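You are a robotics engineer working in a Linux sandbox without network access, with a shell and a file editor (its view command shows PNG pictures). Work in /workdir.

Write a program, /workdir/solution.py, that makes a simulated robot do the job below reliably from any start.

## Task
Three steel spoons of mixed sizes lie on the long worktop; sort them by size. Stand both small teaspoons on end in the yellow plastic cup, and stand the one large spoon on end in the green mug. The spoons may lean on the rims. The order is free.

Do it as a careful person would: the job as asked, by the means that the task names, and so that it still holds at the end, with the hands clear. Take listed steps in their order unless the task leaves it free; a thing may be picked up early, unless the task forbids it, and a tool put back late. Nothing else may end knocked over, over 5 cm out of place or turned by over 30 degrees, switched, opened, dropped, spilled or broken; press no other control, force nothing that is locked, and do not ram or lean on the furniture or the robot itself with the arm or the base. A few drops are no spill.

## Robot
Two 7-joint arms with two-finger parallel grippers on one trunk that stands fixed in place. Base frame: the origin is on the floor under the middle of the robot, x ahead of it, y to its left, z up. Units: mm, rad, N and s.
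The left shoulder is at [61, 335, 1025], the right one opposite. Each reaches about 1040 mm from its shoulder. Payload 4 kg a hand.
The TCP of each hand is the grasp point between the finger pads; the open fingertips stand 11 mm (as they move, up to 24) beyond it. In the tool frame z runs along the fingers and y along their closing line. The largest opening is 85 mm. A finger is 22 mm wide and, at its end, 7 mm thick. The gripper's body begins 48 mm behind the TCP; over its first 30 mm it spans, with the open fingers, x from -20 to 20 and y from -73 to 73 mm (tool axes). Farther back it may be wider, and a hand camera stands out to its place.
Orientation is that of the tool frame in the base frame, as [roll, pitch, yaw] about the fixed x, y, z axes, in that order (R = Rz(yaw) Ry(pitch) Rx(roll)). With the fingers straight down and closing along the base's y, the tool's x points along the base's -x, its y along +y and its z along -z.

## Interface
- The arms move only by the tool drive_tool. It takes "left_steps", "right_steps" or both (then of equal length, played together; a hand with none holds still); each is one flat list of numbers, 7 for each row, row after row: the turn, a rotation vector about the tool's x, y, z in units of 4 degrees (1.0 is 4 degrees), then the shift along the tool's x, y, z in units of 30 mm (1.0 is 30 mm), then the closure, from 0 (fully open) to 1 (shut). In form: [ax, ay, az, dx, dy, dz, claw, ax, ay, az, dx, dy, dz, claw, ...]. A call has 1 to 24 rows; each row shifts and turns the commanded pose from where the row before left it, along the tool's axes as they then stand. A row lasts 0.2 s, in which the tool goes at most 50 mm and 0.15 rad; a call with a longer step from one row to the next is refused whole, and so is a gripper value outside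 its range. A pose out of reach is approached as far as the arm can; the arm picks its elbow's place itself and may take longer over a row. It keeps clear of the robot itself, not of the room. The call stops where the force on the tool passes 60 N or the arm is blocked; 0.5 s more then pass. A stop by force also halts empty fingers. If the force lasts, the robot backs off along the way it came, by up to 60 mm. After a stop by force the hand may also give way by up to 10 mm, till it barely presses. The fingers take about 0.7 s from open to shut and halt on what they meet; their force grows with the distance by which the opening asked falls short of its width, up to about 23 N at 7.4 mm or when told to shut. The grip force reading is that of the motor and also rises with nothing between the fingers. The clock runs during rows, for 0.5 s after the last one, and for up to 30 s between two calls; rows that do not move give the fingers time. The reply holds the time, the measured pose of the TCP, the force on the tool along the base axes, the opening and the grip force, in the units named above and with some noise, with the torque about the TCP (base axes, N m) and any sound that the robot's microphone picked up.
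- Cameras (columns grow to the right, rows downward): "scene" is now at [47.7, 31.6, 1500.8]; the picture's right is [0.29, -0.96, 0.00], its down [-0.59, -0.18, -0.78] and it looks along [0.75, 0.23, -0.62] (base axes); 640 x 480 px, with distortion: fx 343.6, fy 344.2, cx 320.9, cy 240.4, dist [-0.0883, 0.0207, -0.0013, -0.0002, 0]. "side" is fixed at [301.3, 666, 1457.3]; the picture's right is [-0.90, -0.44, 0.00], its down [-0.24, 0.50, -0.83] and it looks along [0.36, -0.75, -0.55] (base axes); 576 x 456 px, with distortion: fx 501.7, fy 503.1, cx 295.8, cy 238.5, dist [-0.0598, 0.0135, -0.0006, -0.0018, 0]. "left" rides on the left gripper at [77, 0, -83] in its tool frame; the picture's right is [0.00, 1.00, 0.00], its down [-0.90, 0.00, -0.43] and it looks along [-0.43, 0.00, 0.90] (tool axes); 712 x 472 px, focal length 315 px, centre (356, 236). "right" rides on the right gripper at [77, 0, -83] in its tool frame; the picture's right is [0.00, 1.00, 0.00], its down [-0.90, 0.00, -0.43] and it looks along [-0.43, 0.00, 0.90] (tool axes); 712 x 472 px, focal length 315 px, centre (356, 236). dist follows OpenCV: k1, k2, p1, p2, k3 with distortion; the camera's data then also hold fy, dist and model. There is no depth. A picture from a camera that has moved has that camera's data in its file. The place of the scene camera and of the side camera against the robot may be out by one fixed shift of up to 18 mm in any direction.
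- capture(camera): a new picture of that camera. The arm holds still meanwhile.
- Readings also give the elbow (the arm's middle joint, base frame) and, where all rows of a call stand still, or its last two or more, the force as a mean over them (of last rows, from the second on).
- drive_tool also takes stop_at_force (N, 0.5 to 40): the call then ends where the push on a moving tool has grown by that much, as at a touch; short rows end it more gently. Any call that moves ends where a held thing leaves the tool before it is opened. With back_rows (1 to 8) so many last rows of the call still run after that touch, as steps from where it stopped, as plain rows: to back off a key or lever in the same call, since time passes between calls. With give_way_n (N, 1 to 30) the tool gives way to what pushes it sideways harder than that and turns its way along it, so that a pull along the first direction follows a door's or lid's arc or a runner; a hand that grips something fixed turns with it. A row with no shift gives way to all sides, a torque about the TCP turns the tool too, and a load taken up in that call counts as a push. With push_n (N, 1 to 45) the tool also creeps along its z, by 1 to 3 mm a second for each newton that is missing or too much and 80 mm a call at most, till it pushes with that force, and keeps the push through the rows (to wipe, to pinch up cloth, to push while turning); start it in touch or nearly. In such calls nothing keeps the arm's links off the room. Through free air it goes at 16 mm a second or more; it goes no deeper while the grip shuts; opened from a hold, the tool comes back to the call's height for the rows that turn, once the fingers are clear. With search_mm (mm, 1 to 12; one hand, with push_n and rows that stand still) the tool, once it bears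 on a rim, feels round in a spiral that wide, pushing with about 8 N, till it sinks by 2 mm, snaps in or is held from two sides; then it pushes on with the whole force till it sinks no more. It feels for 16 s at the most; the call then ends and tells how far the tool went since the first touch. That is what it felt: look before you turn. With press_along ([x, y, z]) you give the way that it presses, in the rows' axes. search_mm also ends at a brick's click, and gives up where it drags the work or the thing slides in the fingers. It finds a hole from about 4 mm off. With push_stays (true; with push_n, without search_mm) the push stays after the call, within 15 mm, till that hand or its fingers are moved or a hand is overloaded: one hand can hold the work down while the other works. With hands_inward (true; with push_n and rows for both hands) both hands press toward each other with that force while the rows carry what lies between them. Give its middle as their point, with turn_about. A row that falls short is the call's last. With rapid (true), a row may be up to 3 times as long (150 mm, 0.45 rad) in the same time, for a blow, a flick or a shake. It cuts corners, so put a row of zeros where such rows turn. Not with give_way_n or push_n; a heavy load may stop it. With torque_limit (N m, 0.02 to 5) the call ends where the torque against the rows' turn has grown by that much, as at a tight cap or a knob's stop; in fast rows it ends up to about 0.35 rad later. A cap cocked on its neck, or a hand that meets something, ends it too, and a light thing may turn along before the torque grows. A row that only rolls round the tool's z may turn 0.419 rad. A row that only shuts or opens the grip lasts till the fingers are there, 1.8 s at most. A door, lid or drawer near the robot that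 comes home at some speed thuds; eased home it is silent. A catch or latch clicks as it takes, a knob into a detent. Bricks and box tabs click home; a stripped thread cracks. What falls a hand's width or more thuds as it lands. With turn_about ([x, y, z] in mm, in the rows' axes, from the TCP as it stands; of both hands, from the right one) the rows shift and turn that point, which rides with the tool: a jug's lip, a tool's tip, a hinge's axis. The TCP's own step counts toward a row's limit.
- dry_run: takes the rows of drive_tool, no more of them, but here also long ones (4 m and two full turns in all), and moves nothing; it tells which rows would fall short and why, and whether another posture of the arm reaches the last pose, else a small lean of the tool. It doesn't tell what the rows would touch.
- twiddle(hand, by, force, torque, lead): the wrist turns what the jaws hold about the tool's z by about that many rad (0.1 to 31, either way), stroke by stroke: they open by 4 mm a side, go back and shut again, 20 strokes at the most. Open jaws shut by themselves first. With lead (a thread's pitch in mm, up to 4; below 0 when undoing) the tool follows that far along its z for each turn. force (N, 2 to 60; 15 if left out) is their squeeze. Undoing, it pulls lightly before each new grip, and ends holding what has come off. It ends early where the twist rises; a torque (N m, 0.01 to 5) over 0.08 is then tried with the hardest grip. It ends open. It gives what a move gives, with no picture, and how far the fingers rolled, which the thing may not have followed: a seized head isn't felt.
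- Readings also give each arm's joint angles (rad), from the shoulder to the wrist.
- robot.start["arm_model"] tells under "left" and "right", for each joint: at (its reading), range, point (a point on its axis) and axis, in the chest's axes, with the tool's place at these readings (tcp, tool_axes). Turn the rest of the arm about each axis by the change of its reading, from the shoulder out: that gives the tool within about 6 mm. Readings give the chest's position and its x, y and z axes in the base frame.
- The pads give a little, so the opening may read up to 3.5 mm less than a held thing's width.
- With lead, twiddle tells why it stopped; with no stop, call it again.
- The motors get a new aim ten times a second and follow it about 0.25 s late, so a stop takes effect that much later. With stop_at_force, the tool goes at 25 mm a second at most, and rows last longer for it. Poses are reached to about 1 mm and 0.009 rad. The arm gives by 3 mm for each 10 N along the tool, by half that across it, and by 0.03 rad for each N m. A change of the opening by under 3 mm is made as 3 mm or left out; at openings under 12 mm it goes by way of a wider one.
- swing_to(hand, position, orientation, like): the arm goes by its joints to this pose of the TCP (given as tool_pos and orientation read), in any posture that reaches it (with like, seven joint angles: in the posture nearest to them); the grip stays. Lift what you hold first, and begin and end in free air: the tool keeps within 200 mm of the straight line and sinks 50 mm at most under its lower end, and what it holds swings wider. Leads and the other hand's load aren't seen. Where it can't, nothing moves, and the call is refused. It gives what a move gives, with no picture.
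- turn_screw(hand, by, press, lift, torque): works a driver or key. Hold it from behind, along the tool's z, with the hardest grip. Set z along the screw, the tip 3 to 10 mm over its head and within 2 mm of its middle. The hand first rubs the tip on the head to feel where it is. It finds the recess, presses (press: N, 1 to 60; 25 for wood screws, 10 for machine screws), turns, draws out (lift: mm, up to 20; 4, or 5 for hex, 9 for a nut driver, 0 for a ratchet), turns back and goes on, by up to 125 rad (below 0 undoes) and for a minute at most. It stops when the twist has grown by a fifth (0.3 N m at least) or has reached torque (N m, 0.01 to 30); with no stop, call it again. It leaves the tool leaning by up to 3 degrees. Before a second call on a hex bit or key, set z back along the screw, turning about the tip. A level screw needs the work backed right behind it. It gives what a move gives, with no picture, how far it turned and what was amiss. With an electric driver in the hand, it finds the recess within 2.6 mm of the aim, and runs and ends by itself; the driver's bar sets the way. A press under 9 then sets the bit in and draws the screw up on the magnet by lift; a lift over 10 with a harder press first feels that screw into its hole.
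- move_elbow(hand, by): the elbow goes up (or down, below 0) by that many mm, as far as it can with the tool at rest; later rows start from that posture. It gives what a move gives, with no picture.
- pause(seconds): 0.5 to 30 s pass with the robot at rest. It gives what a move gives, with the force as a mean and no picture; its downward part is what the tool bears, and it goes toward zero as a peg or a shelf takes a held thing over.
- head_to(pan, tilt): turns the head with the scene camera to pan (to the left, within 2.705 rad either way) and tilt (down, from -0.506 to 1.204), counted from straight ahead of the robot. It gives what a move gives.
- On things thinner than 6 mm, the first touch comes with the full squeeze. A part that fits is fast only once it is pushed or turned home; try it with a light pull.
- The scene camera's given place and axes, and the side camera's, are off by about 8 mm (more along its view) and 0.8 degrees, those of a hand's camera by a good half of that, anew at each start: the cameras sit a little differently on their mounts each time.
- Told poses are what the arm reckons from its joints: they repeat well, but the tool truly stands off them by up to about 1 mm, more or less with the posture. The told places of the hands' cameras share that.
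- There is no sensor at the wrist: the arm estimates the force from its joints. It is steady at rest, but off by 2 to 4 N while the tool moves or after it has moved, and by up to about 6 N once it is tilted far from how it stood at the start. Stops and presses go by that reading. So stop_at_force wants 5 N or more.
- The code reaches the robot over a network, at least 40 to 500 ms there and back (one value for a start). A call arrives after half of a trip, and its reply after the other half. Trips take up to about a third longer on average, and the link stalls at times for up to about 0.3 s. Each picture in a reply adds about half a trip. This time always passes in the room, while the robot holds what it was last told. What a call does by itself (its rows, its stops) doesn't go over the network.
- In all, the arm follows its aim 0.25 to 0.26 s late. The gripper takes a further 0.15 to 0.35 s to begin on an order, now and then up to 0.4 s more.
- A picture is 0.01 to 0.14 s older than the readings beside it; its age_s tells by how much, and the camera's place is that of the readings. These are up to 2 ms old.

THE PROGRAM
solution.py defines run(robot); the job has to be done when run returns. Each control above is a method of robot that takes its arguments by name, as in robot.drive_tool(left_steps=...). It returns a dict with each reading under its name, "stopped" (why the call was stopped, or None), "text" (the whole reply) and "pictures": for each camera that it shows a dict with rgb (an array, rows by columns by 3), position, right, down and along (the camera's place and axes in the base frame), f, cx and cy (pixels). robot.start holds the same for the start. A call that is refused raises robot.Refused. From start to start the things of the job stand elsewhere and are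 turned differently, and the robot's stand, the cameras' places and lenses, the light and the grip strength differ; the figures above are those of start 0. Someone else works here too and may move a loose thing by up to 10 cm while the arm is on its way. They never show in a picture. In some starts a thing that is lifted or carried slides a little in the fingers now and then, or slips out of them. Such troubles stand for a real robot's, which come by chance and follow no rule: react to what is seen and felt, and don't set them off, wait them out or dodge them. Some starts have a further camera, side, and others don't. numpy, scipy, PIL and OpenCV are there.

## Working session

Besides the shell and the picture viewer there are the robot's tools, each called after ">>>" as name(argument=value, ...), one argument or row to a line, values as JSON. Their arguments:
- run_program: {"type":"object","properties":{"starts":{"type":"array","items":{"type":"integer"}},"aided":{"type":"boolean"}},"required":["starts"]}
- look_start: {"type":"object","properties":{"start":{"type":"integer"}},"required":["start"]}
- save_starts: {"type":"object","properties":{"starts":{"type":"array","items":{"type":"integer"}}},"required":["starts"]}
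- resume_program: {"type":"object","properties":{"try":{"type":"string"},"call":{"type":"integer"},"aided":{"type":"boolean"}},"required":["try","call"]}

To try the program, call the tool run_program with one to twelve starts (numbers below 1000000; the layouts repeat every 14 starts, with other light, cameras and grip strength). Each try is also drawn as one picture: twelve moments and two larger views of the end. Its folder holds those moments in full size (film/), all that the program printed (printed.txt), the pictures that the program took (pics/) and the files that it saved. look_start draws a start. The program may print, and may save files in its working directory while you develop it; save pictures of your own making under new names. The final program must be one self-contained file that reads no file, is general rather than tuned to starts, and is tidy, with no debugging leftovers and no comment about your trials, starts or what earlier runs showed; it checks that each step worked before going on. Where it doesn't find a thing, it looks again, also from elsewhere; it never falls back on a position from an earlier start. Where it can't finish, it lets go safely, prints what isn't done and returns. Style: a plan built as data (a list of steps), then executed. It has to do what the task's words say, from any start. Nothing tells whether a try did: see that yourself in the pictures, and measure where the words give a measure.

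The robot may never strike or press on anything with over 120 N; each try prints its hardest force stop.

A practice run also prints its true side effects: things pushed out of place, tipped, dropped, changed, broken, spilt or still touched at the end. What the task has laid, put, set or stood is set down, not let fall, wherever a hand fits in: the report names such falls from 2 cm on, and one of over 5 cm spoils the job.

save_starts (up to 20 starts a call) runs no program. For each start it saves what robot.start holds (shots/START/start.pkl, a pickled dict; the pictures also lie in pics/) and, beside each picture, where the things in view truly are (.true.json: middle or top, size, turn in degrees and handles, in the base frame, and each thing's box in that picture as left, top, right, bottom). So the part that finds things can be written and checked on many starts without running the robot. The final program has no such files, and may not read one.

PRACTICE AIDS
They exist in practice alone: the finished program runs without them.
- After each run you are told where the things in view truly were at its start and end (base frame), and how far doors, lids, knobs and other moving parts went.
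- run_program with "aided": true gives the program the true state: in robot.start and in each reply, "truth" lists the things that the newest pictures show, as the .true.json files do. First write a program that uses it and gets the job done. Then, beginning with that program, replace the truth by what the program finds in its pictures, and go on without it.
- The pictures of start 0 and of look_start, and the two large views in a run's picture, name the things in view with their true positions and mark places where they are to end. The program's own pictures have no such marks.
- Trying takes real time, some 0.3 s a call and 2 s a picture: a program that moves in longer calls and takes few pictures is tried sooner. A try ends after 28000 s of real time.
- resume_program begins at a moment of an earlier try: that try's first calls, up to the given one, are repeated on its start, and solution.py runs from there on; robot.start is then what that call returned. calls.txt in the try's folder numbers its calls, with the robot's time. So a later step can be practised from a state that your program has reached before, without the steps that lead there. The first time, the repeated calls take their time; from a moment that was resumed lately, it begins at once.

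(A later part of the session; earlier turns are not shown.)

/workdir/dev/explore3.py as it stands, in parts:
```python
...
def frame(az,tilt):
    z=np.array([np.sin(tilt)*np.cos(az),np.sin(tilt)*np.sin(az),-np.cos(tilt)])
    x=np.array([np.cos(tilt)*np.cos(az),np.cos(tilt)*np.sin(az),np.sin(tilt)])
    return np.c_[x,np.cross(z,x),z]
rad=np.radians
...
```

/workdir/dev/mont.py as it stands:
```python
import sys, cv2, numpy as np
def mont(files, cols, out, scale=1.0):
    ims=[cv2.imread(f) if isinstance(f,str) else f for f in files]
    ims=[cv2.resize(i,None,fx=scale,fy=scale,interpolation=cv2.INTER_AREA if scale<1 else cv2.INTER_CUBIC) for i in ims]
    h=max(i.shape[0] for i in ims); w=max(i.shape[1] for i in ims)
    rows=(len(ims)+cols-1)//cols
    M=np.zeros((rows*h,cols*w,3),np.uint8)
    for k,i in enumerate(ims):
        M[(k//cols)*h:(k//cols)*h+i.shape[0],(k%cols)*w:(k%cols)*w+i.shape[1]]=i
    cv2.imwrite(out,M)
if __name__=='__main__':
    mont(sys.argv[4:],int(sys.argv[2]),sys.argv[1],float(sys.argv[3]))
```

>>> run_program(
  starts=[7,8,9,10,11,12,13],
  aided=true,
)

```text
start 7: the program ran to its end; ended at 63 s after 22 calls; force stops 0; side effects: none; picture: runs/006_start7/film.png
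truly, at the start (base frame, mm): teaspoon middle [691.0, 372.0, 797.0], turned -72.0 degrees; plastic cup middle [840.0, 60.0, 840.0], turned 85.0 degrees; spoon middle [708.0, -37.0, 799.0], turned 48.0 degrees; mug middle [821.0, -238.0, 837.0], turned -175.0 degrees; teaspoon middle [823.0, -383.0, 797.0], turned 148.0 degrees
truly, at the end (base frame, mm): teaspoon middle [691.0, 372.0, 797.0], turned -72.0 degrees; plastic cup middle [840.0, 60.0, 840.0], turned 85.0 degrees; spoon middle [708.0, -37.0, 799.0], turned 48.0 degrees; mug middle [821.0, -238.0, 837.0], turned -175.0 degrees; teaspoon middle [823.0, -383.0, 797.0], turned 148.0 degrees
truly, parts that move: top drawer slides from 0 (shut) to 400 (open) mm: 0 at the start, 0 to 0 on the way, 0 at the end

start 8: the program ran to its end; ended at 64 s after 22 calls; force stops 0; side effects: none; picture: runs/006_start8/film.png
truly, at the start (base frame, mm): teaspoon middle [696.0, 367.0, 797.0], turned -99.0 degrees; plastic cup middle [807.0, 49.0, 840.0], turned -4.0 degrees; spoon middle [730.0, -101.0, 799.0], turned -81.0 degrees; mug middle [880.0, -240.0, 837.0], turned 179.0 degrees; teaspoon middle [716.0, -311.0, 797.0], turned 157.0 degrees
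truly, at the end (base frame, mm): teaspoon middle [696.0, 367.0, 797.0], turned -99.0 degrees; plastic cup middle [807.0, 49.0, 840.0], turned -4.0 degrees; spoon middle [730.0, -101.0, 799.0], turned -81.0 degrees; mug middle [880.0, -240.0, 837.0], turned 179.0 degrees; teaspoon middle [716.0, -311.0, 797.0], turned 157.0 degrees

start 9: the program ran to its end; ended at 67 s after 22 calls; force stops 0; side effects: none; picture: runs/006_start9/film.png
truly, at the start (base frame, mm): teaspoon middle [750.0, 378.0, 797.0], turned -119.0 degrees; plastic cup middle [824.0, 83.0, 840.0], turned -61.0 degrees; spoon middle [692.0, 108.0, 799.0], turned -69.0 degrees; mug middle [862.0, -115.0, 837.0], turned 16.0 degrees; teaspoon middle [684.0, -226.0, 797.0], turned -41.0 degrees
truly, at the end (base frame, mm): teaspoon middle [750.0, 378.0, 797.0], turned -119.0 degrees; plastic cup middle [824.0, 83.0, 840.0], turned -61.0 degrees; spoon middle [692.0, 108.0, 799.0], turned -69.0 degrees; mug middle [862.0, -115.0, 837.0], turned 16.0 degrees; teaspoon middle [684.0, -226.0, 797.0], turned -41.0 degrees

start 10: the program ran to its end; ended at 58 s after 22 calls; force stops 0; side effects: none; picture: runs/006_start10/film.png
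truly, at the start (base frame, mm): teaspoon middle [731.0, 289.0, 797.0], turned 176.0 degrees; plastic cup middle [813.0, 129.0, 840.0], turned -114.0 degrees; spoon middle [720.0, 70.0, 799.0], turned -90.0 degrees; mug middle [921.0, -10.0, 837.0], turned 74.0 degrees; teaspoon middle [640.0, -32.0, 797.0], turned -88.0 degrees
truly, at the end (base frame, mm): teaspoon middle [731.0, 289.0, 797.0], turned 176.0 degrees; plastic cup middle [813.0, 129.0, 840.0], turned -114.0 degrees; spoon middle [720.0, 70.0, 799.0], turned -90.0 degrees; mug middle [921.0, -10.0, 837.0], turned 74.0 degrees; teaspoon middle [640.0, -32.0, 797.0], turned -88.0 degrees

start 11: the program ran to its end; ended at 65 s after 22 calls; force stops 0; side effects: none; picture: runs/006_start11/film.png
truly, at the start (base frame, mm): teaspoon middle [695.0, 146.0, 797.0], turned 156.0 degrees; plastic cup middle [819.0, 34.0, 840.0], turned -102.0 degrees; spoon middle [696.0, -51.0, 799.0], turned 93.0 degrees; mug middle [864.0, -239.0, 837.0], turned -158.0 degrees; teaspoon middle [699.0, -345.0, 797.0], turned -162.0 degrees
truly, at the end (base frame, mm): teaspoon middle [695.0, 146.0, 797.0], turned 156.0 degrees; plastic cup middle [819.0, 34.0, 840.0], turned -102.0 degrees; spoon middle [696.0, -51.0, 799.0], turned 93.0 degrees; mug middle [864.0, -239.0, 837.0], turned -158.0 degrees; teaspoon middle [699.0, -345.0, 797.0], turned -162.0 degrees
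truly, parts that move: top drawer slides from 0 (shut) to 400 (open) mm: 0 at the start, 0 to 0 on the way, 0 at the end

start 12: the program ran to its end; ended at 72 s after 22 calls; force stops 0; side effects: none; picture: runs/006_start12/film.png
truly, at the start (base frame, mm): teaspoon middle [707.0, 356.0, 797.0], turned 153.0 degrees; plastic cup middle [892.0, 99.0, 840.0], turned 158.0 degrees; spoon middle [695.0, 78.0, 799.0], turned -29.0 degrees; mug middle [817.0, -58.0, 837.0], turned -93.0 degrees; teaspoon middle [718.0, -240.0, 797.0], turned 166.0 degrees
truly, at the end (base frame, mm): teaspoon middle [707.0, 356.0, 797.0], turned 153.0 degrees; plastic cup middle [892.0, 99.0, 840.0], turned 158.0 degrees; spoon middle [695.0, 78.0, 799.0], turned -29.0 degrees; mug middle [817.0, -58.0, 837.0], turned -93.0 degrees; teaspoon middle [718.0, -240.0, 797.0], turned 166.0 degrees

start 13: the program ran to its end; ended at 67 s after 22 calls; force stops 0; side effects: none; picture: runs/006_start13/film.png
truly, at the start (base frame, mm): teaspoon middle [750.0, 375.0, 797.0], turned -131.0 degrees; plastic cup middle [839.0, 39.0, 840.0], turned -70.0 degrees; spoon middle [742.0, 43.0, 799.0], turned 97.0 degrees; mug middle [853.0, -182.0, 837.0], turned -142.0 degrees; teaspoon middle [697.0, -410.0, 797.0], turned -38.0 degrees
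truly, at the end (base frame, mm): teaspoon middle [750.0, 375.0, 797.0], turned -131.0 degrees; plastic cup middle [839.0, 39.0, 840.0], turned -70.0 degrees; spoon middle [742.0, 43.0, 799.0], turned 97.0 degrees; mug middle [853.0, -182.0, 837.0], turned -142.0 degrees; teaspoon middle [697.0, -410.0, 797.0], turned -38.0 degrees
```

```bash
cd /workdir; mkdir -p src; cat > src/a_geometry.py <<'E'
"""Stand two teaspoons in the yellow cup and the large spoon in the green mug."""
import itertools
from dataclasses import dataclass, field

import cv2
import numpy as np
from numpy import radians as rad
from scipy import ndimage
from scipy.optimize import least_squares
from scipy.spatial.transform import Rotation

SIDE = {"left": 1, "right": -1}
UP = np.array([0.0, 0.0, 1.0])


# ---------------------------------------------------------------- geometry

def unit(vector):
    return np.asarray(vector, float) / np.linalg.norm(vector)


def heading(angle):
    return np.array([np.cos(angle), np.sin(angle), 0.0])


def wrap(angle):
    return (angle + np.pi) % (2 * np.pi) - np.pi


def rigid(shift=(0, 0, 0), turn=(0, 0, 0)):
    """A 4x4 pose from a shift and a rotation vector."""
    pose = np.eye(4)
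    pose[:3, :3] = cv2.Rodrigues(np.array(turn, float))[0]
    pose[:3, 3] = shift
    return pose


def apply(pose, points):
    return np.asarray(points, float) @ pose[:3, :3].T + pose[:3, 3]


def turn_between(start, end):
    """The rotation vector from one pose to another, in the axes of the first."""
    return Rotation.from_matrix(start[:3, :3].T @ end[:3, :3]).as_rotvec()


def tool_pose(position, azimuth, tilt):
    """Fingers tilted from straight down toward an azimuth, the camera on top."""
    return (rigid(position, UP * azimuth) @ rigid(turn=(0, -tilt, 0))
            @ rigid(turn=(np.pi, 0, 0)))
E
cat > src/b_views.py <<'E'


# ---------------------------------------------------------------- pictures

class View:
    """A picture of a hand's camera, with the pose that it was taken from."""

    def __init__(self, hand, picture, mounts):
        self.hand, self.mounts = hand, mounts
        self.rgb = np.asarray(picture["rgb"], np.uint8)
        self.grey = cv2.cvtColor(self.rgb, cv2.COLOR_RGB2GRAY).astype(np.float32)
        self.lens = np.array([[picture["f"], 0, picture["cx"]],
                              [0, picture["f"], picture["cy"]], [0, 0, 1]])
        self.told = np.eye(4)
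        self.told[:3] = np.column_stack(
            [picture[key] for key in ("right", "down", "along", "position")])
        self.open_sight = ~self.fingers()

    @property
    def pose(self):
        return self.told @ self.mounts[self.hand]

    def fingers(self):
        """The wide dark patches that reach in from the picture's lower edge."""
        smooth = cv2.GaussianBlur(self.grey, (0, 0), 1.5)
        dark = smooth < 0.5 * np.percentile(smooth, 70)
        dark[:int(0.55 * len(dark))] = False
        labels = ndimage.label(ndimage.binary_opening(dark, np.ones((9, 9))))[0]
        rooted = np.isin(labels, labels[-2][labels[-2] > 0])
        return ndimage.binary_dilation(rooted, iterations=6)

    def project(self, points):
        """Pixels of base-frame points; those behind the camera fall outside."""
        seen = apply(np.linalg.inv(self.pose), points) @ self.lens.T
        return np.where(seen[..., 2:] > 1, seen[..., :2] / np.maximum(seen[..., 2:], 1), -1e4)

    def on_plane(self, pixels, height):
        pose = self.pose
        rays = np.c_[pixels, np.ones(len(pixels))] @ (pose[:3, :3] @ np.linalg.inv(self.lens)).T
        return pose[:3, 3] + rays * ((height - pose[2, 3]) / rays[:, 2:])

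    def sample(self, image, points):
        """An image's values where a two-dimensional array of points shows in it."""
        pixels = self.project(points).astype(np.float32)
        return cv2.remap(image.astype(np.float32), pixels, None, cv2.INTER_LINEAR)


def plane_grid(low, high, step, height):
    x, y = np.meshgrid(np.arange(low[0], high[0], step), np.arange(low[1], high[1], step),
                       indexing="ij")
    return np.dstack([x, y, np.full(x.shape, height)])


def matched_pixels(views):
    """For each pair of views, the features that they share on one plane."""
    sift, matcher = cv2.SIFT_create(1500, contrastThreshold=0.015), cv2.BFMatcher()
    found = [sift.detectAndCompute(view.grey.astype(np.uint8), view.open_sight.astype(np.uint8))
             for view in views]
    for i, j in itertools.combinations(range(len(views)), 2):
        (spots_i, marks_i), (spots_j, marks_j) = found[i], found[j]
        if min(len(spots_i), len(spots_j)) < 30:
            continue
        pairs = np.array([(*spots_i[a.queryIdx].pt, *spots_j[a.trainIdx].pt)
                          for a, b in matcher.knnMatch(marks_i, marks_j, k=2)
                          if a.distance < 0.75 * b.distance])
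        if len(pairs) < 30:
            continue
        kept = cv2.findHomography(pairs[:, :2], pairs[:, 2:], cv2.RANSAC, 1.5)[1].ravel() > 0
        if kept.sum() >= 25:
            yield views[i], views[j], pairs[kept][::max(1, kept.sum() // 40)]


def calibrate(views, mounts):
    """Correct the cameras' mounts till the views agree; returns the worktop's height."""
    matches = list(matched_pixels(views))
    if len(matches) < 3:
        raise Trouble("the worktop could not be measured")
    spread = np.tile([2.5, 2.5, 2.5, 0.006, 0.006, 0.006], 2)

    def misfit(values):
        for hand, error in zip(SIDE, (values[1:] * spread).reshape(2, 6)):
            mounts[hand] = rigid(error[:3], error[3:])
        gaps = [(a.on_plane(pairs[:, :2], values[0]) - b.on_plane(pairs[:, 2:], values[0]))[:, :2]
                for a, b, pairs in matches]
        return np.r_[np.concatenate(gaps).ravel() / 2, values[1:]]

    guess = np.r_[views[0].told[2, 3] - 350, np.zeros(12)]
    best = least_squares(misfit, guess, loss="soft_l1", x_scale="jac").x
    misfit(best)
    return best[0]


class Worktop:
    """The worktop's height, and where its surface was seen to be bare."""
    LOW, HIGH, STEP = np.array([300.0, -1000.0]), np.array([1300.0, 1000.0]), 2.0

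    def __init__(self, views, height):
        self.height = height
        grid = plane_grid(self.LOW, self.HIGH, self.STEP, height)
        patterns = []
        for view in views:
            flat = view.sample(cv2.GaussianBlur(view.grey, (0, 0), 0.7), grid)
            detail = cv2.GaussianBlur(flat, (0, 0), 0.6) - cv2.GaussianBlur(flat, (0, 0), 2)
            detail /= np.sqrt(cv2.GaussianBlur(detail ** 2, (0, 0), 2.5) + 0.3)
            patterns.append(detail * (view.sample(view.open_sight, grid) > 0.99))
        agreement = np.max([cv2.blur(a * b, (11, 11))
                            for a, b in itertools.combinations(patterns, 2)], axis=0)
        labels = ndimage.label(ndimage.binary_opening(agreement > 0.5, iterations=5))[0]
        self.bare = labels == 1 + np.argmax(np.bincount(labels.ravel())[1:])
        self.agreement = agreement
E
cat > dev/common.py <<'E'
import pickle,glob,sys,json,time
import numpy as np, cv2
sys.path.insert(0,'/workdir/dev')
from mont import mont
def load(parts='abcdefgh'):
    src=''.join(open(f).read() for f in sorted(glob.glob('/workdir/src/[%s]_*.py'%parts)))
    open('/tmp/sol.py','w').write(src)
    sys.path.insert(0,'/tmp'); import sol; return sol
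def survey(S,i):
    log=pickle.load(open(glob.glob(f'/workdir/runs/00[56]_start{i}/log.pkl')[0],'rb'))
    mounts={h:np.eye(4) for h in S.SIDE}
    views=[S.View(h,r['pictures'][h],mounts) for _,h,r,_ in log]
    truth={}
    for _,h,r,_ in log:
        for t in r['truth']: truth[tuple(t['centre'])]=t
    return views,mounts,list(truth.values())
np.set_printoptions(precision=2,suppress=True,linewidth=200)
E
cat > dev/t3.py <<'E'
from common import *
S=load('ab'); ims=[]; cal={}
for i in range(14):
    views,mounts,truth=survey(S,i); t=time.time()
    z=S.calibrate(views,mounts); t1=time.time()
    w=S.Worktop(views,z); cal[i]=(z,mounts)
    print(i,round(z,1),[np.r_[m[:3,3],np.degrees(S.turn_between(np.eye(4),m))] for m in mounts.values()],round(t1-t,1),round(time.time()-t1,1))
    im=np.dstack([w.agreement.clip(0,1)*255]*3); im[...,0]*=~w.bare
    ims.append(im[::-1,::-1].astype(np.uint8))
pickle.dump(cal,open('/tmp/cal.pkl','wb'))
mont(ims[:12],3,'v/a.png',0.6)
E
python3 dev/t3.py
```

```text
0 789.9 [array([-3.7 , -1.12, -0.56, -0.11,  0.02,  0.14]), array([ 0.85,  1.12, -6.64, -0.34, -0.05,  0.34])] 1.3 0.4
1 790.3 [array([ 1.8 ,  1.02,  8.72,  0.16, -0.08, -0.49]), array([-2.88, -0.06,  0.7 , -0.15, -0.42,  0.16])] 1.4 0.4
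2 789.9 [array([ 3.19, -6.32,  1.61,  0.15,  0.39,  0.11]), array([ 3.49, -1.56,  0.04,  0.47,  0.26,  0.  ])] 1.3 0.4
3 789.7 [array([ 2.15,  0.88,  2.65,  0.03,  0.29, -0.24]), array([-1.52, -1.18,  2.55,  0.38,  0.33, -0.12])] 1.3 0.4
4 789.9 [array([ 5.41,  2.87, -1.71, -0.21, -0.11,  0.29]), array([-0.48,  1.46, -0.23, -0.06,  0.18, -0.45])] 1.3 0.4
5 790.0 [array([-4.4 , -4.48, -3.42, -0.06, -0.36, -0.07]), array([  3.51,   1.34, -11.4 ,  -0.34,   0.  ,   0.21])] 1.2 0.4
6 790.2 [array([ 0.26, -4.89, 11.38,  0.2 , -0.27,  0.11]), array([ 2.49, -3.75, -4.83, -0.33, -0.34,  0.02])] 1.3 0.4
7 790.1 [array([ 4.68, -2.41, -2.21,  0.07,  0.06, -0.23]), array([ 3.46, -2.95,  1.19,  0.21,  0.32,  0.16])] 1.3 0.4
8 790.5 [array([-0.21, -4.45,  0.92,  0.31, -0.47,  0.42]), array([ 0.33,  0.26,  7.7 , -0.19, -0.09,  0.51])] 1.3 0.4
9 790.0 [array([ 0.92,  0.22, -5.93, -0.26, -0.26,  0.13]), array([-1.99,  3.2 ,  1.46,  0.23,  0.04,  0.09])] 1.3 0.4
10 789.4 [array([ 0.01,  3.81, -4.04, -0.18,  0.71,  0.32]), array([1.28, 1.82, 9.61, 0.34, 0.44, 0.03])] 1.3 0.5
11 790.0 [array([ 3.92, -4.83, -2.73, -0.  , -0.76,  0.14]), array([ 0.87, -0.97, -4.68, -0.18, -0.04,  0.7 ])] 1.4 0.5
12 790.0 [array([ 1.82,  3.13,  4.51,  0.08, -0.02,  0.19]), array([ 0.32,  0.77,  1.19,  0.05,  0.15, -0.22])] 1.4 0.6
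13 789.3 [array([-2.52,  2.86, -3.09, -0.29, -0.24,  0.52]), array([1.37, 0.11, 0.1 , 0.44, 0.12, 0.5 ])] 1.9 0.7
```

View /workdir/v/a.png

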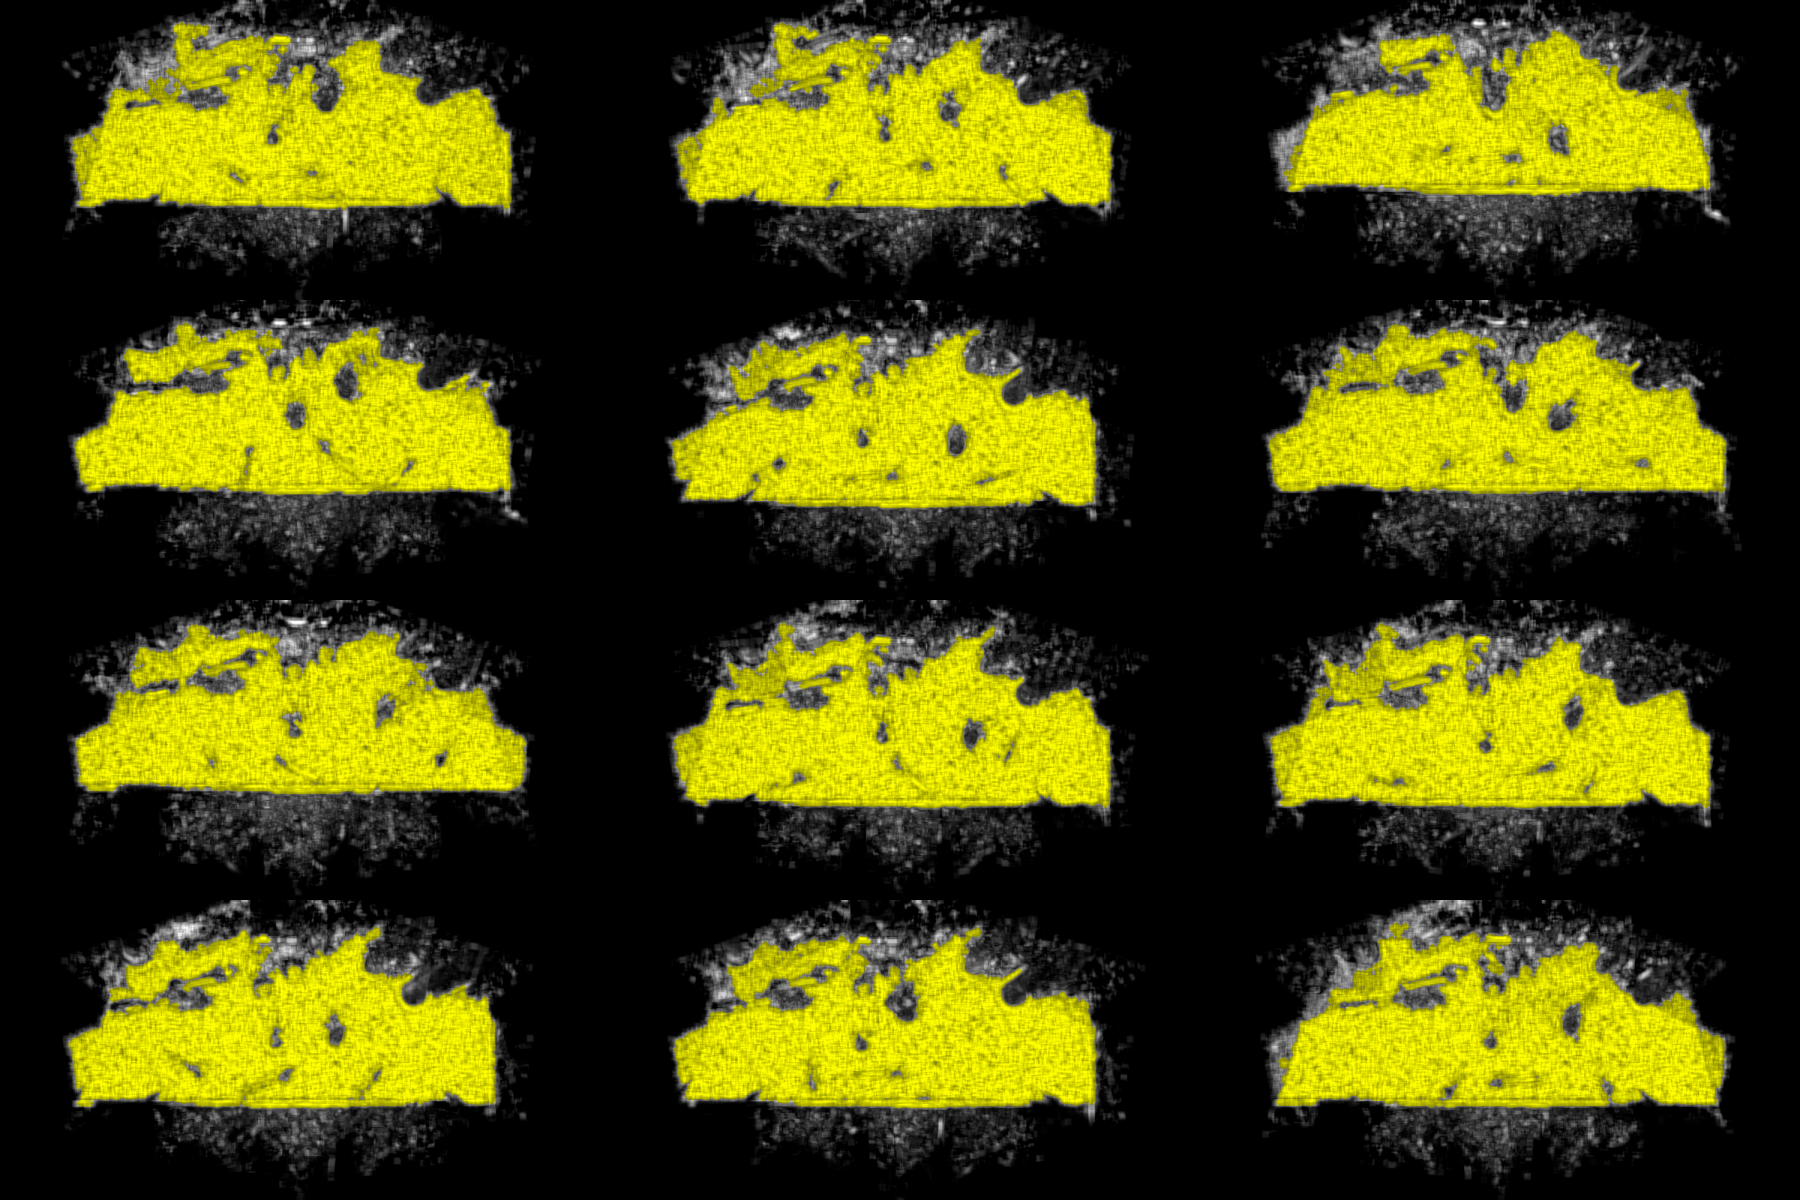

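```bash
cd /workdir; python3 - <<'E'
s=open('src/b_views.py').read()
s=s.replace('''        self.open_sight = ~self.fingers()
''','''        self.open_sight = ~self.fingers()
        self.edges = self.edge_directions() * self.open_sight[..., None]
''')
s=s.replace('''    def project(self, points):''','''    def edge_directions(self):
        """The doubled angle of the edge at each pixel, as a vector of length 1 at most."""
        colour = cv2.GaussianBlur(np.log(self.rgb.astype(np.float32) + 30), (0, 0), 0.6)
        across, down = (cv2.Scharr(colour, -1, *order) / 32 for order in ((1, 0), (0, 1)))
        xx, yy, xy = (cv2.GaussianBlur(part.mean(axis=2), (0, 0), 0.7)
                      for part in (across ** 2, down ** 2, across * down))
        floor = 1.5 * np.median((xx + yy)[self.open_sight])
        return np.dstack([yy - xx, -2 * xy]) / (xx + yy + floor)[..., None]

    def project(self, points):''')
s=s.replace("cv2.remap(image.astype(np.float32), pixels","cv2.remap(np.asarray(image, np.float32), pixels")
s=s.replace("        self.agreement = agreement\n","")
open('src/b_views.py','w').write(s)
E
cat > src/c_things.py <<'E'


# ---------------------------------------------------------------- spoons

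# A spoon lying bowl up, in fractions of its length from the handle's end.
HANDLE_END, BOWL_START = 0.03, 0.69
PROFILE = ([0.0, 0.08, 0.16, 0.24, 0.32, 0.42, 0.53, 0.62, 0.68, 1.0],
           [0.014, 0.009, 0.011, 0.021, 0.037, 0.058, 0.079, 0.090, 0.085, 0.068])
HALF_WIDTH = ([0.03, 0.11, 0.24, 0.37, 0.50, 0.61, 0.67],
              [0.029, 0.031, 0.030, 0.025, 0.020, 0.016, 0.016])
BOWL_HALF_WIDTH = 0.103
LENGTH = {"teaspoon": 140.0, "large spoon": 189.0}


def spoon_outline():
    """Points on a unit spoon's outline, their directions, and which are the bowl's."""
    shaft = np.linspace(HANDLE_END + 0.01, BOWL_START - 0.03, 24)
    width = np.interp(shaft, *HALF_WIDTH)
    cap, ring = rad(np.linspace(120, 240, 5)), rad(np.linspace(-155, 155, 44))
    middle, half = (1 + BOWL_START) / 2, (1 - BOWL_START) / 2
    strokes = [np.c_[shaft, width], np.c_[shaft, -width],
               np.c_[HANDLE_END * (1 + np.cos(cap)), HANDLE_END * np.sin(cap)],
               np.c_[middle + half * np.cos(ring),
                     BOWL_HALF_WIDTH * np.sin(ring) * (1 - 0.12 * np.cos(ring))]]
    strokes = [np.c_[stroke, np.interp(stroke[:, 0], *PROFILE)] for stroke in strokes]
    points = np.vstack(strokes)
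    directions = np.vstack([np.gradient(stroke, axis=0) for stroke in strokes])
    return points, directions / np.linalg.norm(directions, axis=1)[:, None], points[:, 0] > BOWL_START


OUTLINE, OUTLINE_DIRECTION, IN_BOWL = spoon_outline()


@dataclass
class Spoon:
    """Its pose has the origin under the handle's end, x toward the bowl and z up."""
    kind: str
    pose: np.ndarray
    score: float = 0.0

    @property
    def length(self):
        return LENGTH[self.kind]

    def local(self, fraction):
        """Points on its middle line, in its own frame."""
        height = np.interp(fraction, *PROFILE)
        return self.length * np.stack([fraction, 0 * height, height], axis=-1)

    def at(self, fraction):
        return apply(self.pose, self.local(fraction))


def outline_scores(views, length, poses):
    """How well the edges in the views follow a spoon's outline at each of the poses."""
    turns = poses[:, :3, :3].transpose(0, 2, 1)
    points = length * OUTLINE @ turns + poses[:, None, :3, 3]
    ahead = points + OUTLINE_DIRECTION @ turns
    total, seen = np.zeros((2, *points.shape[:2]))
    for view in views:
        dx, dy = np.moveaxis(view.project(ahead) - view.project(points), -1, 0)
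        edges = view.sample(view.edges, points)
        total += ((dx * dx - dy * dy) * edges[..., 0]
                  + 2 * dx * dy * edges[..., 1]) / (dx * dx + dy * dy + 1e-9)
        seen += np.any(edges != 0, axis=-1)
    handle, bowl = (total[:, part].sum(axis=1) / np.maximum(seen[:, part].sum(axis=1), 0.6 * part.sum())
                    for part in (~IN_BOWL, IN_BOWL))
    return 0.25 * (handle + bowl) + 0.5 * np.minimum(handle, bowl)


def fit_spoon(views, spoon, freedoms, about=0.5, counts=(5, 5, 5, 3)):
    """The best pose near a spoon's; freedoms gives how far each of its six axes may go."""
    pivot = rigid(spoon.local(about))
    pose, reach = spoon.pose @ pivot, np.array(freedoms, float)
    for count in counts:
        steps = np.array(list(itertools.product(
            *(np.linspace(-r, r, count) if r else [0] for r in reach))))
        moves = np.tile(np.eye(4), (len(steps), 1, 1))
        moves[:, :3, :3] = Rotation.from_rotvec(steps[:, 3:]).as_matrix()
        moves[:, :3, 3] = steps[:, :3]
        scores = outline_scores(views, spoon.length, pose @ moves @ np.linalg.inv(pivot))
        pose, reach = pose @ moves[np.argmax(scores)], reach * 1.6 / (count - 1)
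    return Spoon(spoon.kind, pose @ np.linalg.inv(pivot), scores.max())


def spoon_guesses(view, height, low, high, step=2.0):
    """Rough poses of whatever looks like a lying spoon in a box on the worktop."""
    grid = plane_grid(low, high, step, height + 9)
    edges = view.sample(cv2.GaussianBlur(view.edges, (0, 0), 0.8), grid)
    pixel = view.project(grid)
    (ux, vx), (uy, vy) = (np.moveaxis(np.gradient(pixel, axis=axis), -1, 0) for axis in (0, 1))
    angle = np.arctan2(edges[..., 1], edges[..., 0]) / 2
    du, dv = np.cos(angle), np.sin(angle)
    doubled = 2 * np.arctan2(ux * dv - vx * du, vy * du - uy * dv)
    strength = np.hypot(edges[..., 0], edges[..., 1])
    cosine, sine = (np.float32(strength * wave(doubled)) for wave in (np.cos, np.sin))
    for kind, length in LENGTH.items():
        size = int(length / 2 / step) + 2
        yaws, maps = rad(np.arange(0, 360, 6)), []
        for yaw in yaws:
            turn = rigid(turn=UP * yaw)
            cells = np.rint(apply(turn, OUTLINE - [0.5, 0, 0])[:, :2] * length / step).astype(int) + size
            dx, dy, _ = apply(turn, OUTLINE_DIRECTION).T
            kernels = np.zeros((2, 2 * size + 1, 2 * size + 1), np.float32)
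            for kernel, value in zip(kernels, (dx * dx - dy * dy, 2 * dx * dy)):
                np.add.at(kernel, tuple(cells.T), value / len(cells))
            maps.append(sum(cv2.filter2D(image, -1, kernel, borderType=cv2.BORDER_CONSTANT)
                            for image, kernel in zip((cosine, sine), kernels)))
        maps = np.array(maps)
        peaks = maps == ndimage.maximum_filter(maps, (7, 13, 13), mode=("wrap", "constant", "constant"))
        for k, i, j in sorted(np.argwhere(peaks & (maps > 0.12)), key=lambda at: -maps[tuple(at)])[:12]:
            middle = [*grid[i, j, :2], height]
            yield Spoon(kind, rigid(middle, UP * yaws[k]) @ rigid((-length / 2, 0, 0)), maps[k, i, j])
E
cat > dev/t4.py <<'E'
from common import *
S=load('abc'); cal=pickle.load(open('/tmp/cal.pkl','rb'))
def match(sp,truth):
    for t in truth:
        if 'spoon' in t['name'] and (t['size'][0]<150)==(sp.kind=='teaspoon'):
            e=sp.at(0.5)[:2]-t['centre'][:2]; yaw=np.degrees(S.wrap(np.arctan2(sp.pose[1,0],sp.pose[0,0])-np.radians(t['yaw'])))
            if np.linalg.norm(e)<15 and abs(yaw)<12:
                d=sp.pose[:2,0]; return tuple(t['centre']),np.array([e@d,e@[-d[1],d[0]],yaw])
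    return None,None
if __name__=='__main__':
  for i in range(int(sys.argv[1]),int(sys.argv[2])):
    views,mounts,truth=survey(S,i); z,m=cal[i]; mounts.update(m); t0=time.time()
    out={}; fp=[]
    for k,v in enumerate(views):
        if k%5==4: continue
        c=v.pose[:2,3]
        for g in S.spoon_guesses(v,z,c+[-200,-330],c+[330,330]):
            f=S.fit_spoon([v],g,(5,4,0,0,0,0.06))
            key,e=match(f,truth)
            if key: out.setdefault(key,[]).append((k,g.score,f.score,f))
            else: fp.append((f.score,g.score,k,f))
    print('start',i,round(time.time()-t0,1))
    for key,l in out.items():
        best=max(l,key=lambda a:a[2])[3]; j=S.fit_spoon(views,best,(4,3,0,0,0,0.04))
        print('  ',key[:2],best.kind[:3],' '.join(f'{k}:{a:.2f}/{b:.2f}' for k,a,b,_ in l),'joint %.2f'%j.score,match(j,truth)[1])
    fp.sort(key=lambda a:-a[0])
    print('   fp',' | '.join(f'{f.kind[:3]} {f.at(0.5)[:2].round()} {b:.2f}/{a:.2f}/{S.fit_spoon(views,f,(4,3,0,0,0,0.04)).score:.2f}' for a,b,k,f in fp[:4]))
E
python3 dev/t4.py 0 5
```

```text
start 0 11.4
   (650.0, -63.0) tea 1:0.51/0.59 2:0.59/0.63 3:0.56/0.60 7:0.45/0.49 8:0.46/0.58 joint 0.55 [-1.43 -0.17  0.15]
   (720.0, 20.0) lar 1:0.38/0.51 2:0.47/0.55 3:0.41/0.49 6:0.41/0.46 7:0.49/0.54 8:0.63/0.70 joint 0.53 [-0.75  0.04  0.13]
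   (731.0, 241.0) tea 3:0.35/0.57 5:0.36/0.46 6:0.44/0.46 7:0.48/0.68 joint 0.52 [-2.12 -1.25  0.37]
   fp tea [721.  17.] 0.48/0.54/0.32 | tea [725.  -9.] 0.42/0.52/0.38 | tea [1030.  234.] 0.44/0.51/0.31 | tea [721.   3.] 0.45/0.49/0.40
start 1 10.9
   (691.0, -363.0) tea 0:0.56/0.62 1:0.61/0.71 3:0.32/0.42 joint 0.53 [-0.98  0.14 -0.55]
   (752.0, -24.0) lar 1:0.51/0.59 2:0.54/0.60 3:0.54/0.59 7:0.51/0.54 8:0.35/0.33 joint 0.55 [-0.17 -0.21  0.37]
   (703.0, 197.0) tea 6:0.43/0.46 7:0.37/0.44 joint 0.48 [-0.14  0.14 -0.35]
   fp tea [754. -38.] 0.50/0.52/0.42 | tea [753. -38.] 0.46/0.51/0.42 | tea [1033.  231.] 0.46/0.49/0.27 | lar [1022.  252.] 0.36/0.47/0.27
start 2 11.0
   (690.0, -75.0) tea 1:0.52/0.63 2:0.52/0.65 3:0.46/0.55 7:0.39/0.46 joint 0.51 [-0.58  1.19 -0.04]
   (770.0, 20.0) lar 1:0.30/0.46 2:0.45/0.54 3:0.49/0.54 6:0.34/0.43 7:0.45/0.50 8:0.54/0.55 joint 0.47 [ 0.12 -1.38  0.44]
   (786.0, 224.0) tea 3:0.36/0.41 5:0.41/0.45 6:0.45/0.54 7:0.56/0.56 8:0.43/0.48 joint 0.42 [ 1.   -0.82  0.45]
   fp tea [772.   2.] 0.49/0.58/0.38 | tea [654. 286.] 0.40/0.51/0.18 | tea [663. 244.] 0.52/0.46/0.21 | lar [673. -97.] 0.45/0.44/0.33
start 3 11.2
   (711.0, -323.0) tea 0:0.55/0.62 1:0.49/0.48 3:0.44/0.51 joint 0.42 [ 1.36 -1.21 -0.23]
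   (767.0, -127.0) lar 0:0.44/0.59 1:0.52/0.56 2:0.49/0.59 3:0.48/0.59 7:0.51/0.56 8:0.44/0.58 joint 0.50 [-0.5   0.45 -0.72]
   (737.0, 180.0) tea 2:0.41/0.61 3:0.37/0.50 5:0.35/0.47 6:0.44/0.45 7:0.46/0.52 joint 0.43 [ 0.04 -1.03  0.2 ]
   fp tea [ 777. -115.] 0.42/0.56/0.42 | tea [ 778. -118.] 0.48/0.55/0.42 | tea [ 783. -110.] 0.50/0.54/0.42 | tea [ 782. -113.] 0.49/0.52/0.42
start 4 11.6
   (709.0, -318.0) tea 0:0.32/0.48 1:0.43/0.54 joint 0.47 [-0.97 -0.22  0.61]
   (709.0, 84.0) lar 2:0.45/0.49 6:0.38/0.45 7:0.48/0.54 8:0.41/0.53 joint 0.46 [ 1.72 -0.19  0.87]
   (730.0, 437.0) tea 5:0.50/0.56 6:0.49/0.50 joint 0.49 [ 0.38 -0.34  1.16]
   fp tea [ 868. -164.] 0.49/0.52/0.05 | tea [617. 271.] 0.40/0.45/0.22 | tea [713.  61.] 0.41/0.45/0.35 | tea [713.  69.] 0.40/0.45/0.35
```

```bash
cd /workdir; cat > dev/t5.py <<'E'
from common import *
from scipy import ndimage
S=load('abc'); cal=pickle.load(open('/tmp/cal.pkl','rb'))
def odd(v):
    c=cv2.GaussianBlur(np.log(v.rgb.astype(np.float32)+20),(0,0),0.7)
    small=cv2.resize(c,None,fx=1/6,fy=1/6,interpolation=cv2.INTER_AREA)
    bg=cv2.resize(ndimage.median_filter(small,(15,15,1)),c.shape[1::-1],interpolation=cv2.INTER_LINEAR)
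    d=(c-bg).reshape(-1,3); s=d[v.open_sight.ravel()][::7]
    k=s
    for _ in range(4):
        P=np.linalg.inv(np.cov(k.T)); m=((s@P)*s).sum(1); k=s[m<min(9,np.percentile(m,80))*1.3]
    m=((d@P)*d).sum(1).reshape(c.shape[:2]); m/=np.median(m[v.open_sight])/2.4
    return m/(m+12)
ims=[]
for i,k in ((2,7),(3,1),(4,6),(9,7)):
    views,mounts,truth=survey(S,i); v=views[k]
    e=v.edges; h=np.dstack([(np.arctan2(e[...,1],e[...,0])/np.pi*90+90),np.full(e.shape[:2],255),np.hypot(e[...,0],e[...,1])*255]).astype(np.uint8)
    ims+=[v.rgb[...,::-1],cv2.cvtColor(h,cv2.COLOR_HSV2BGR),np.dstack([odd(v)*255]*3).astype(np.uint8)]
mont([i[40:340,40:680] for i in ims],3,'v/a.png',1)
E
python3 dev/t5.py
```

```text
(no output)
```

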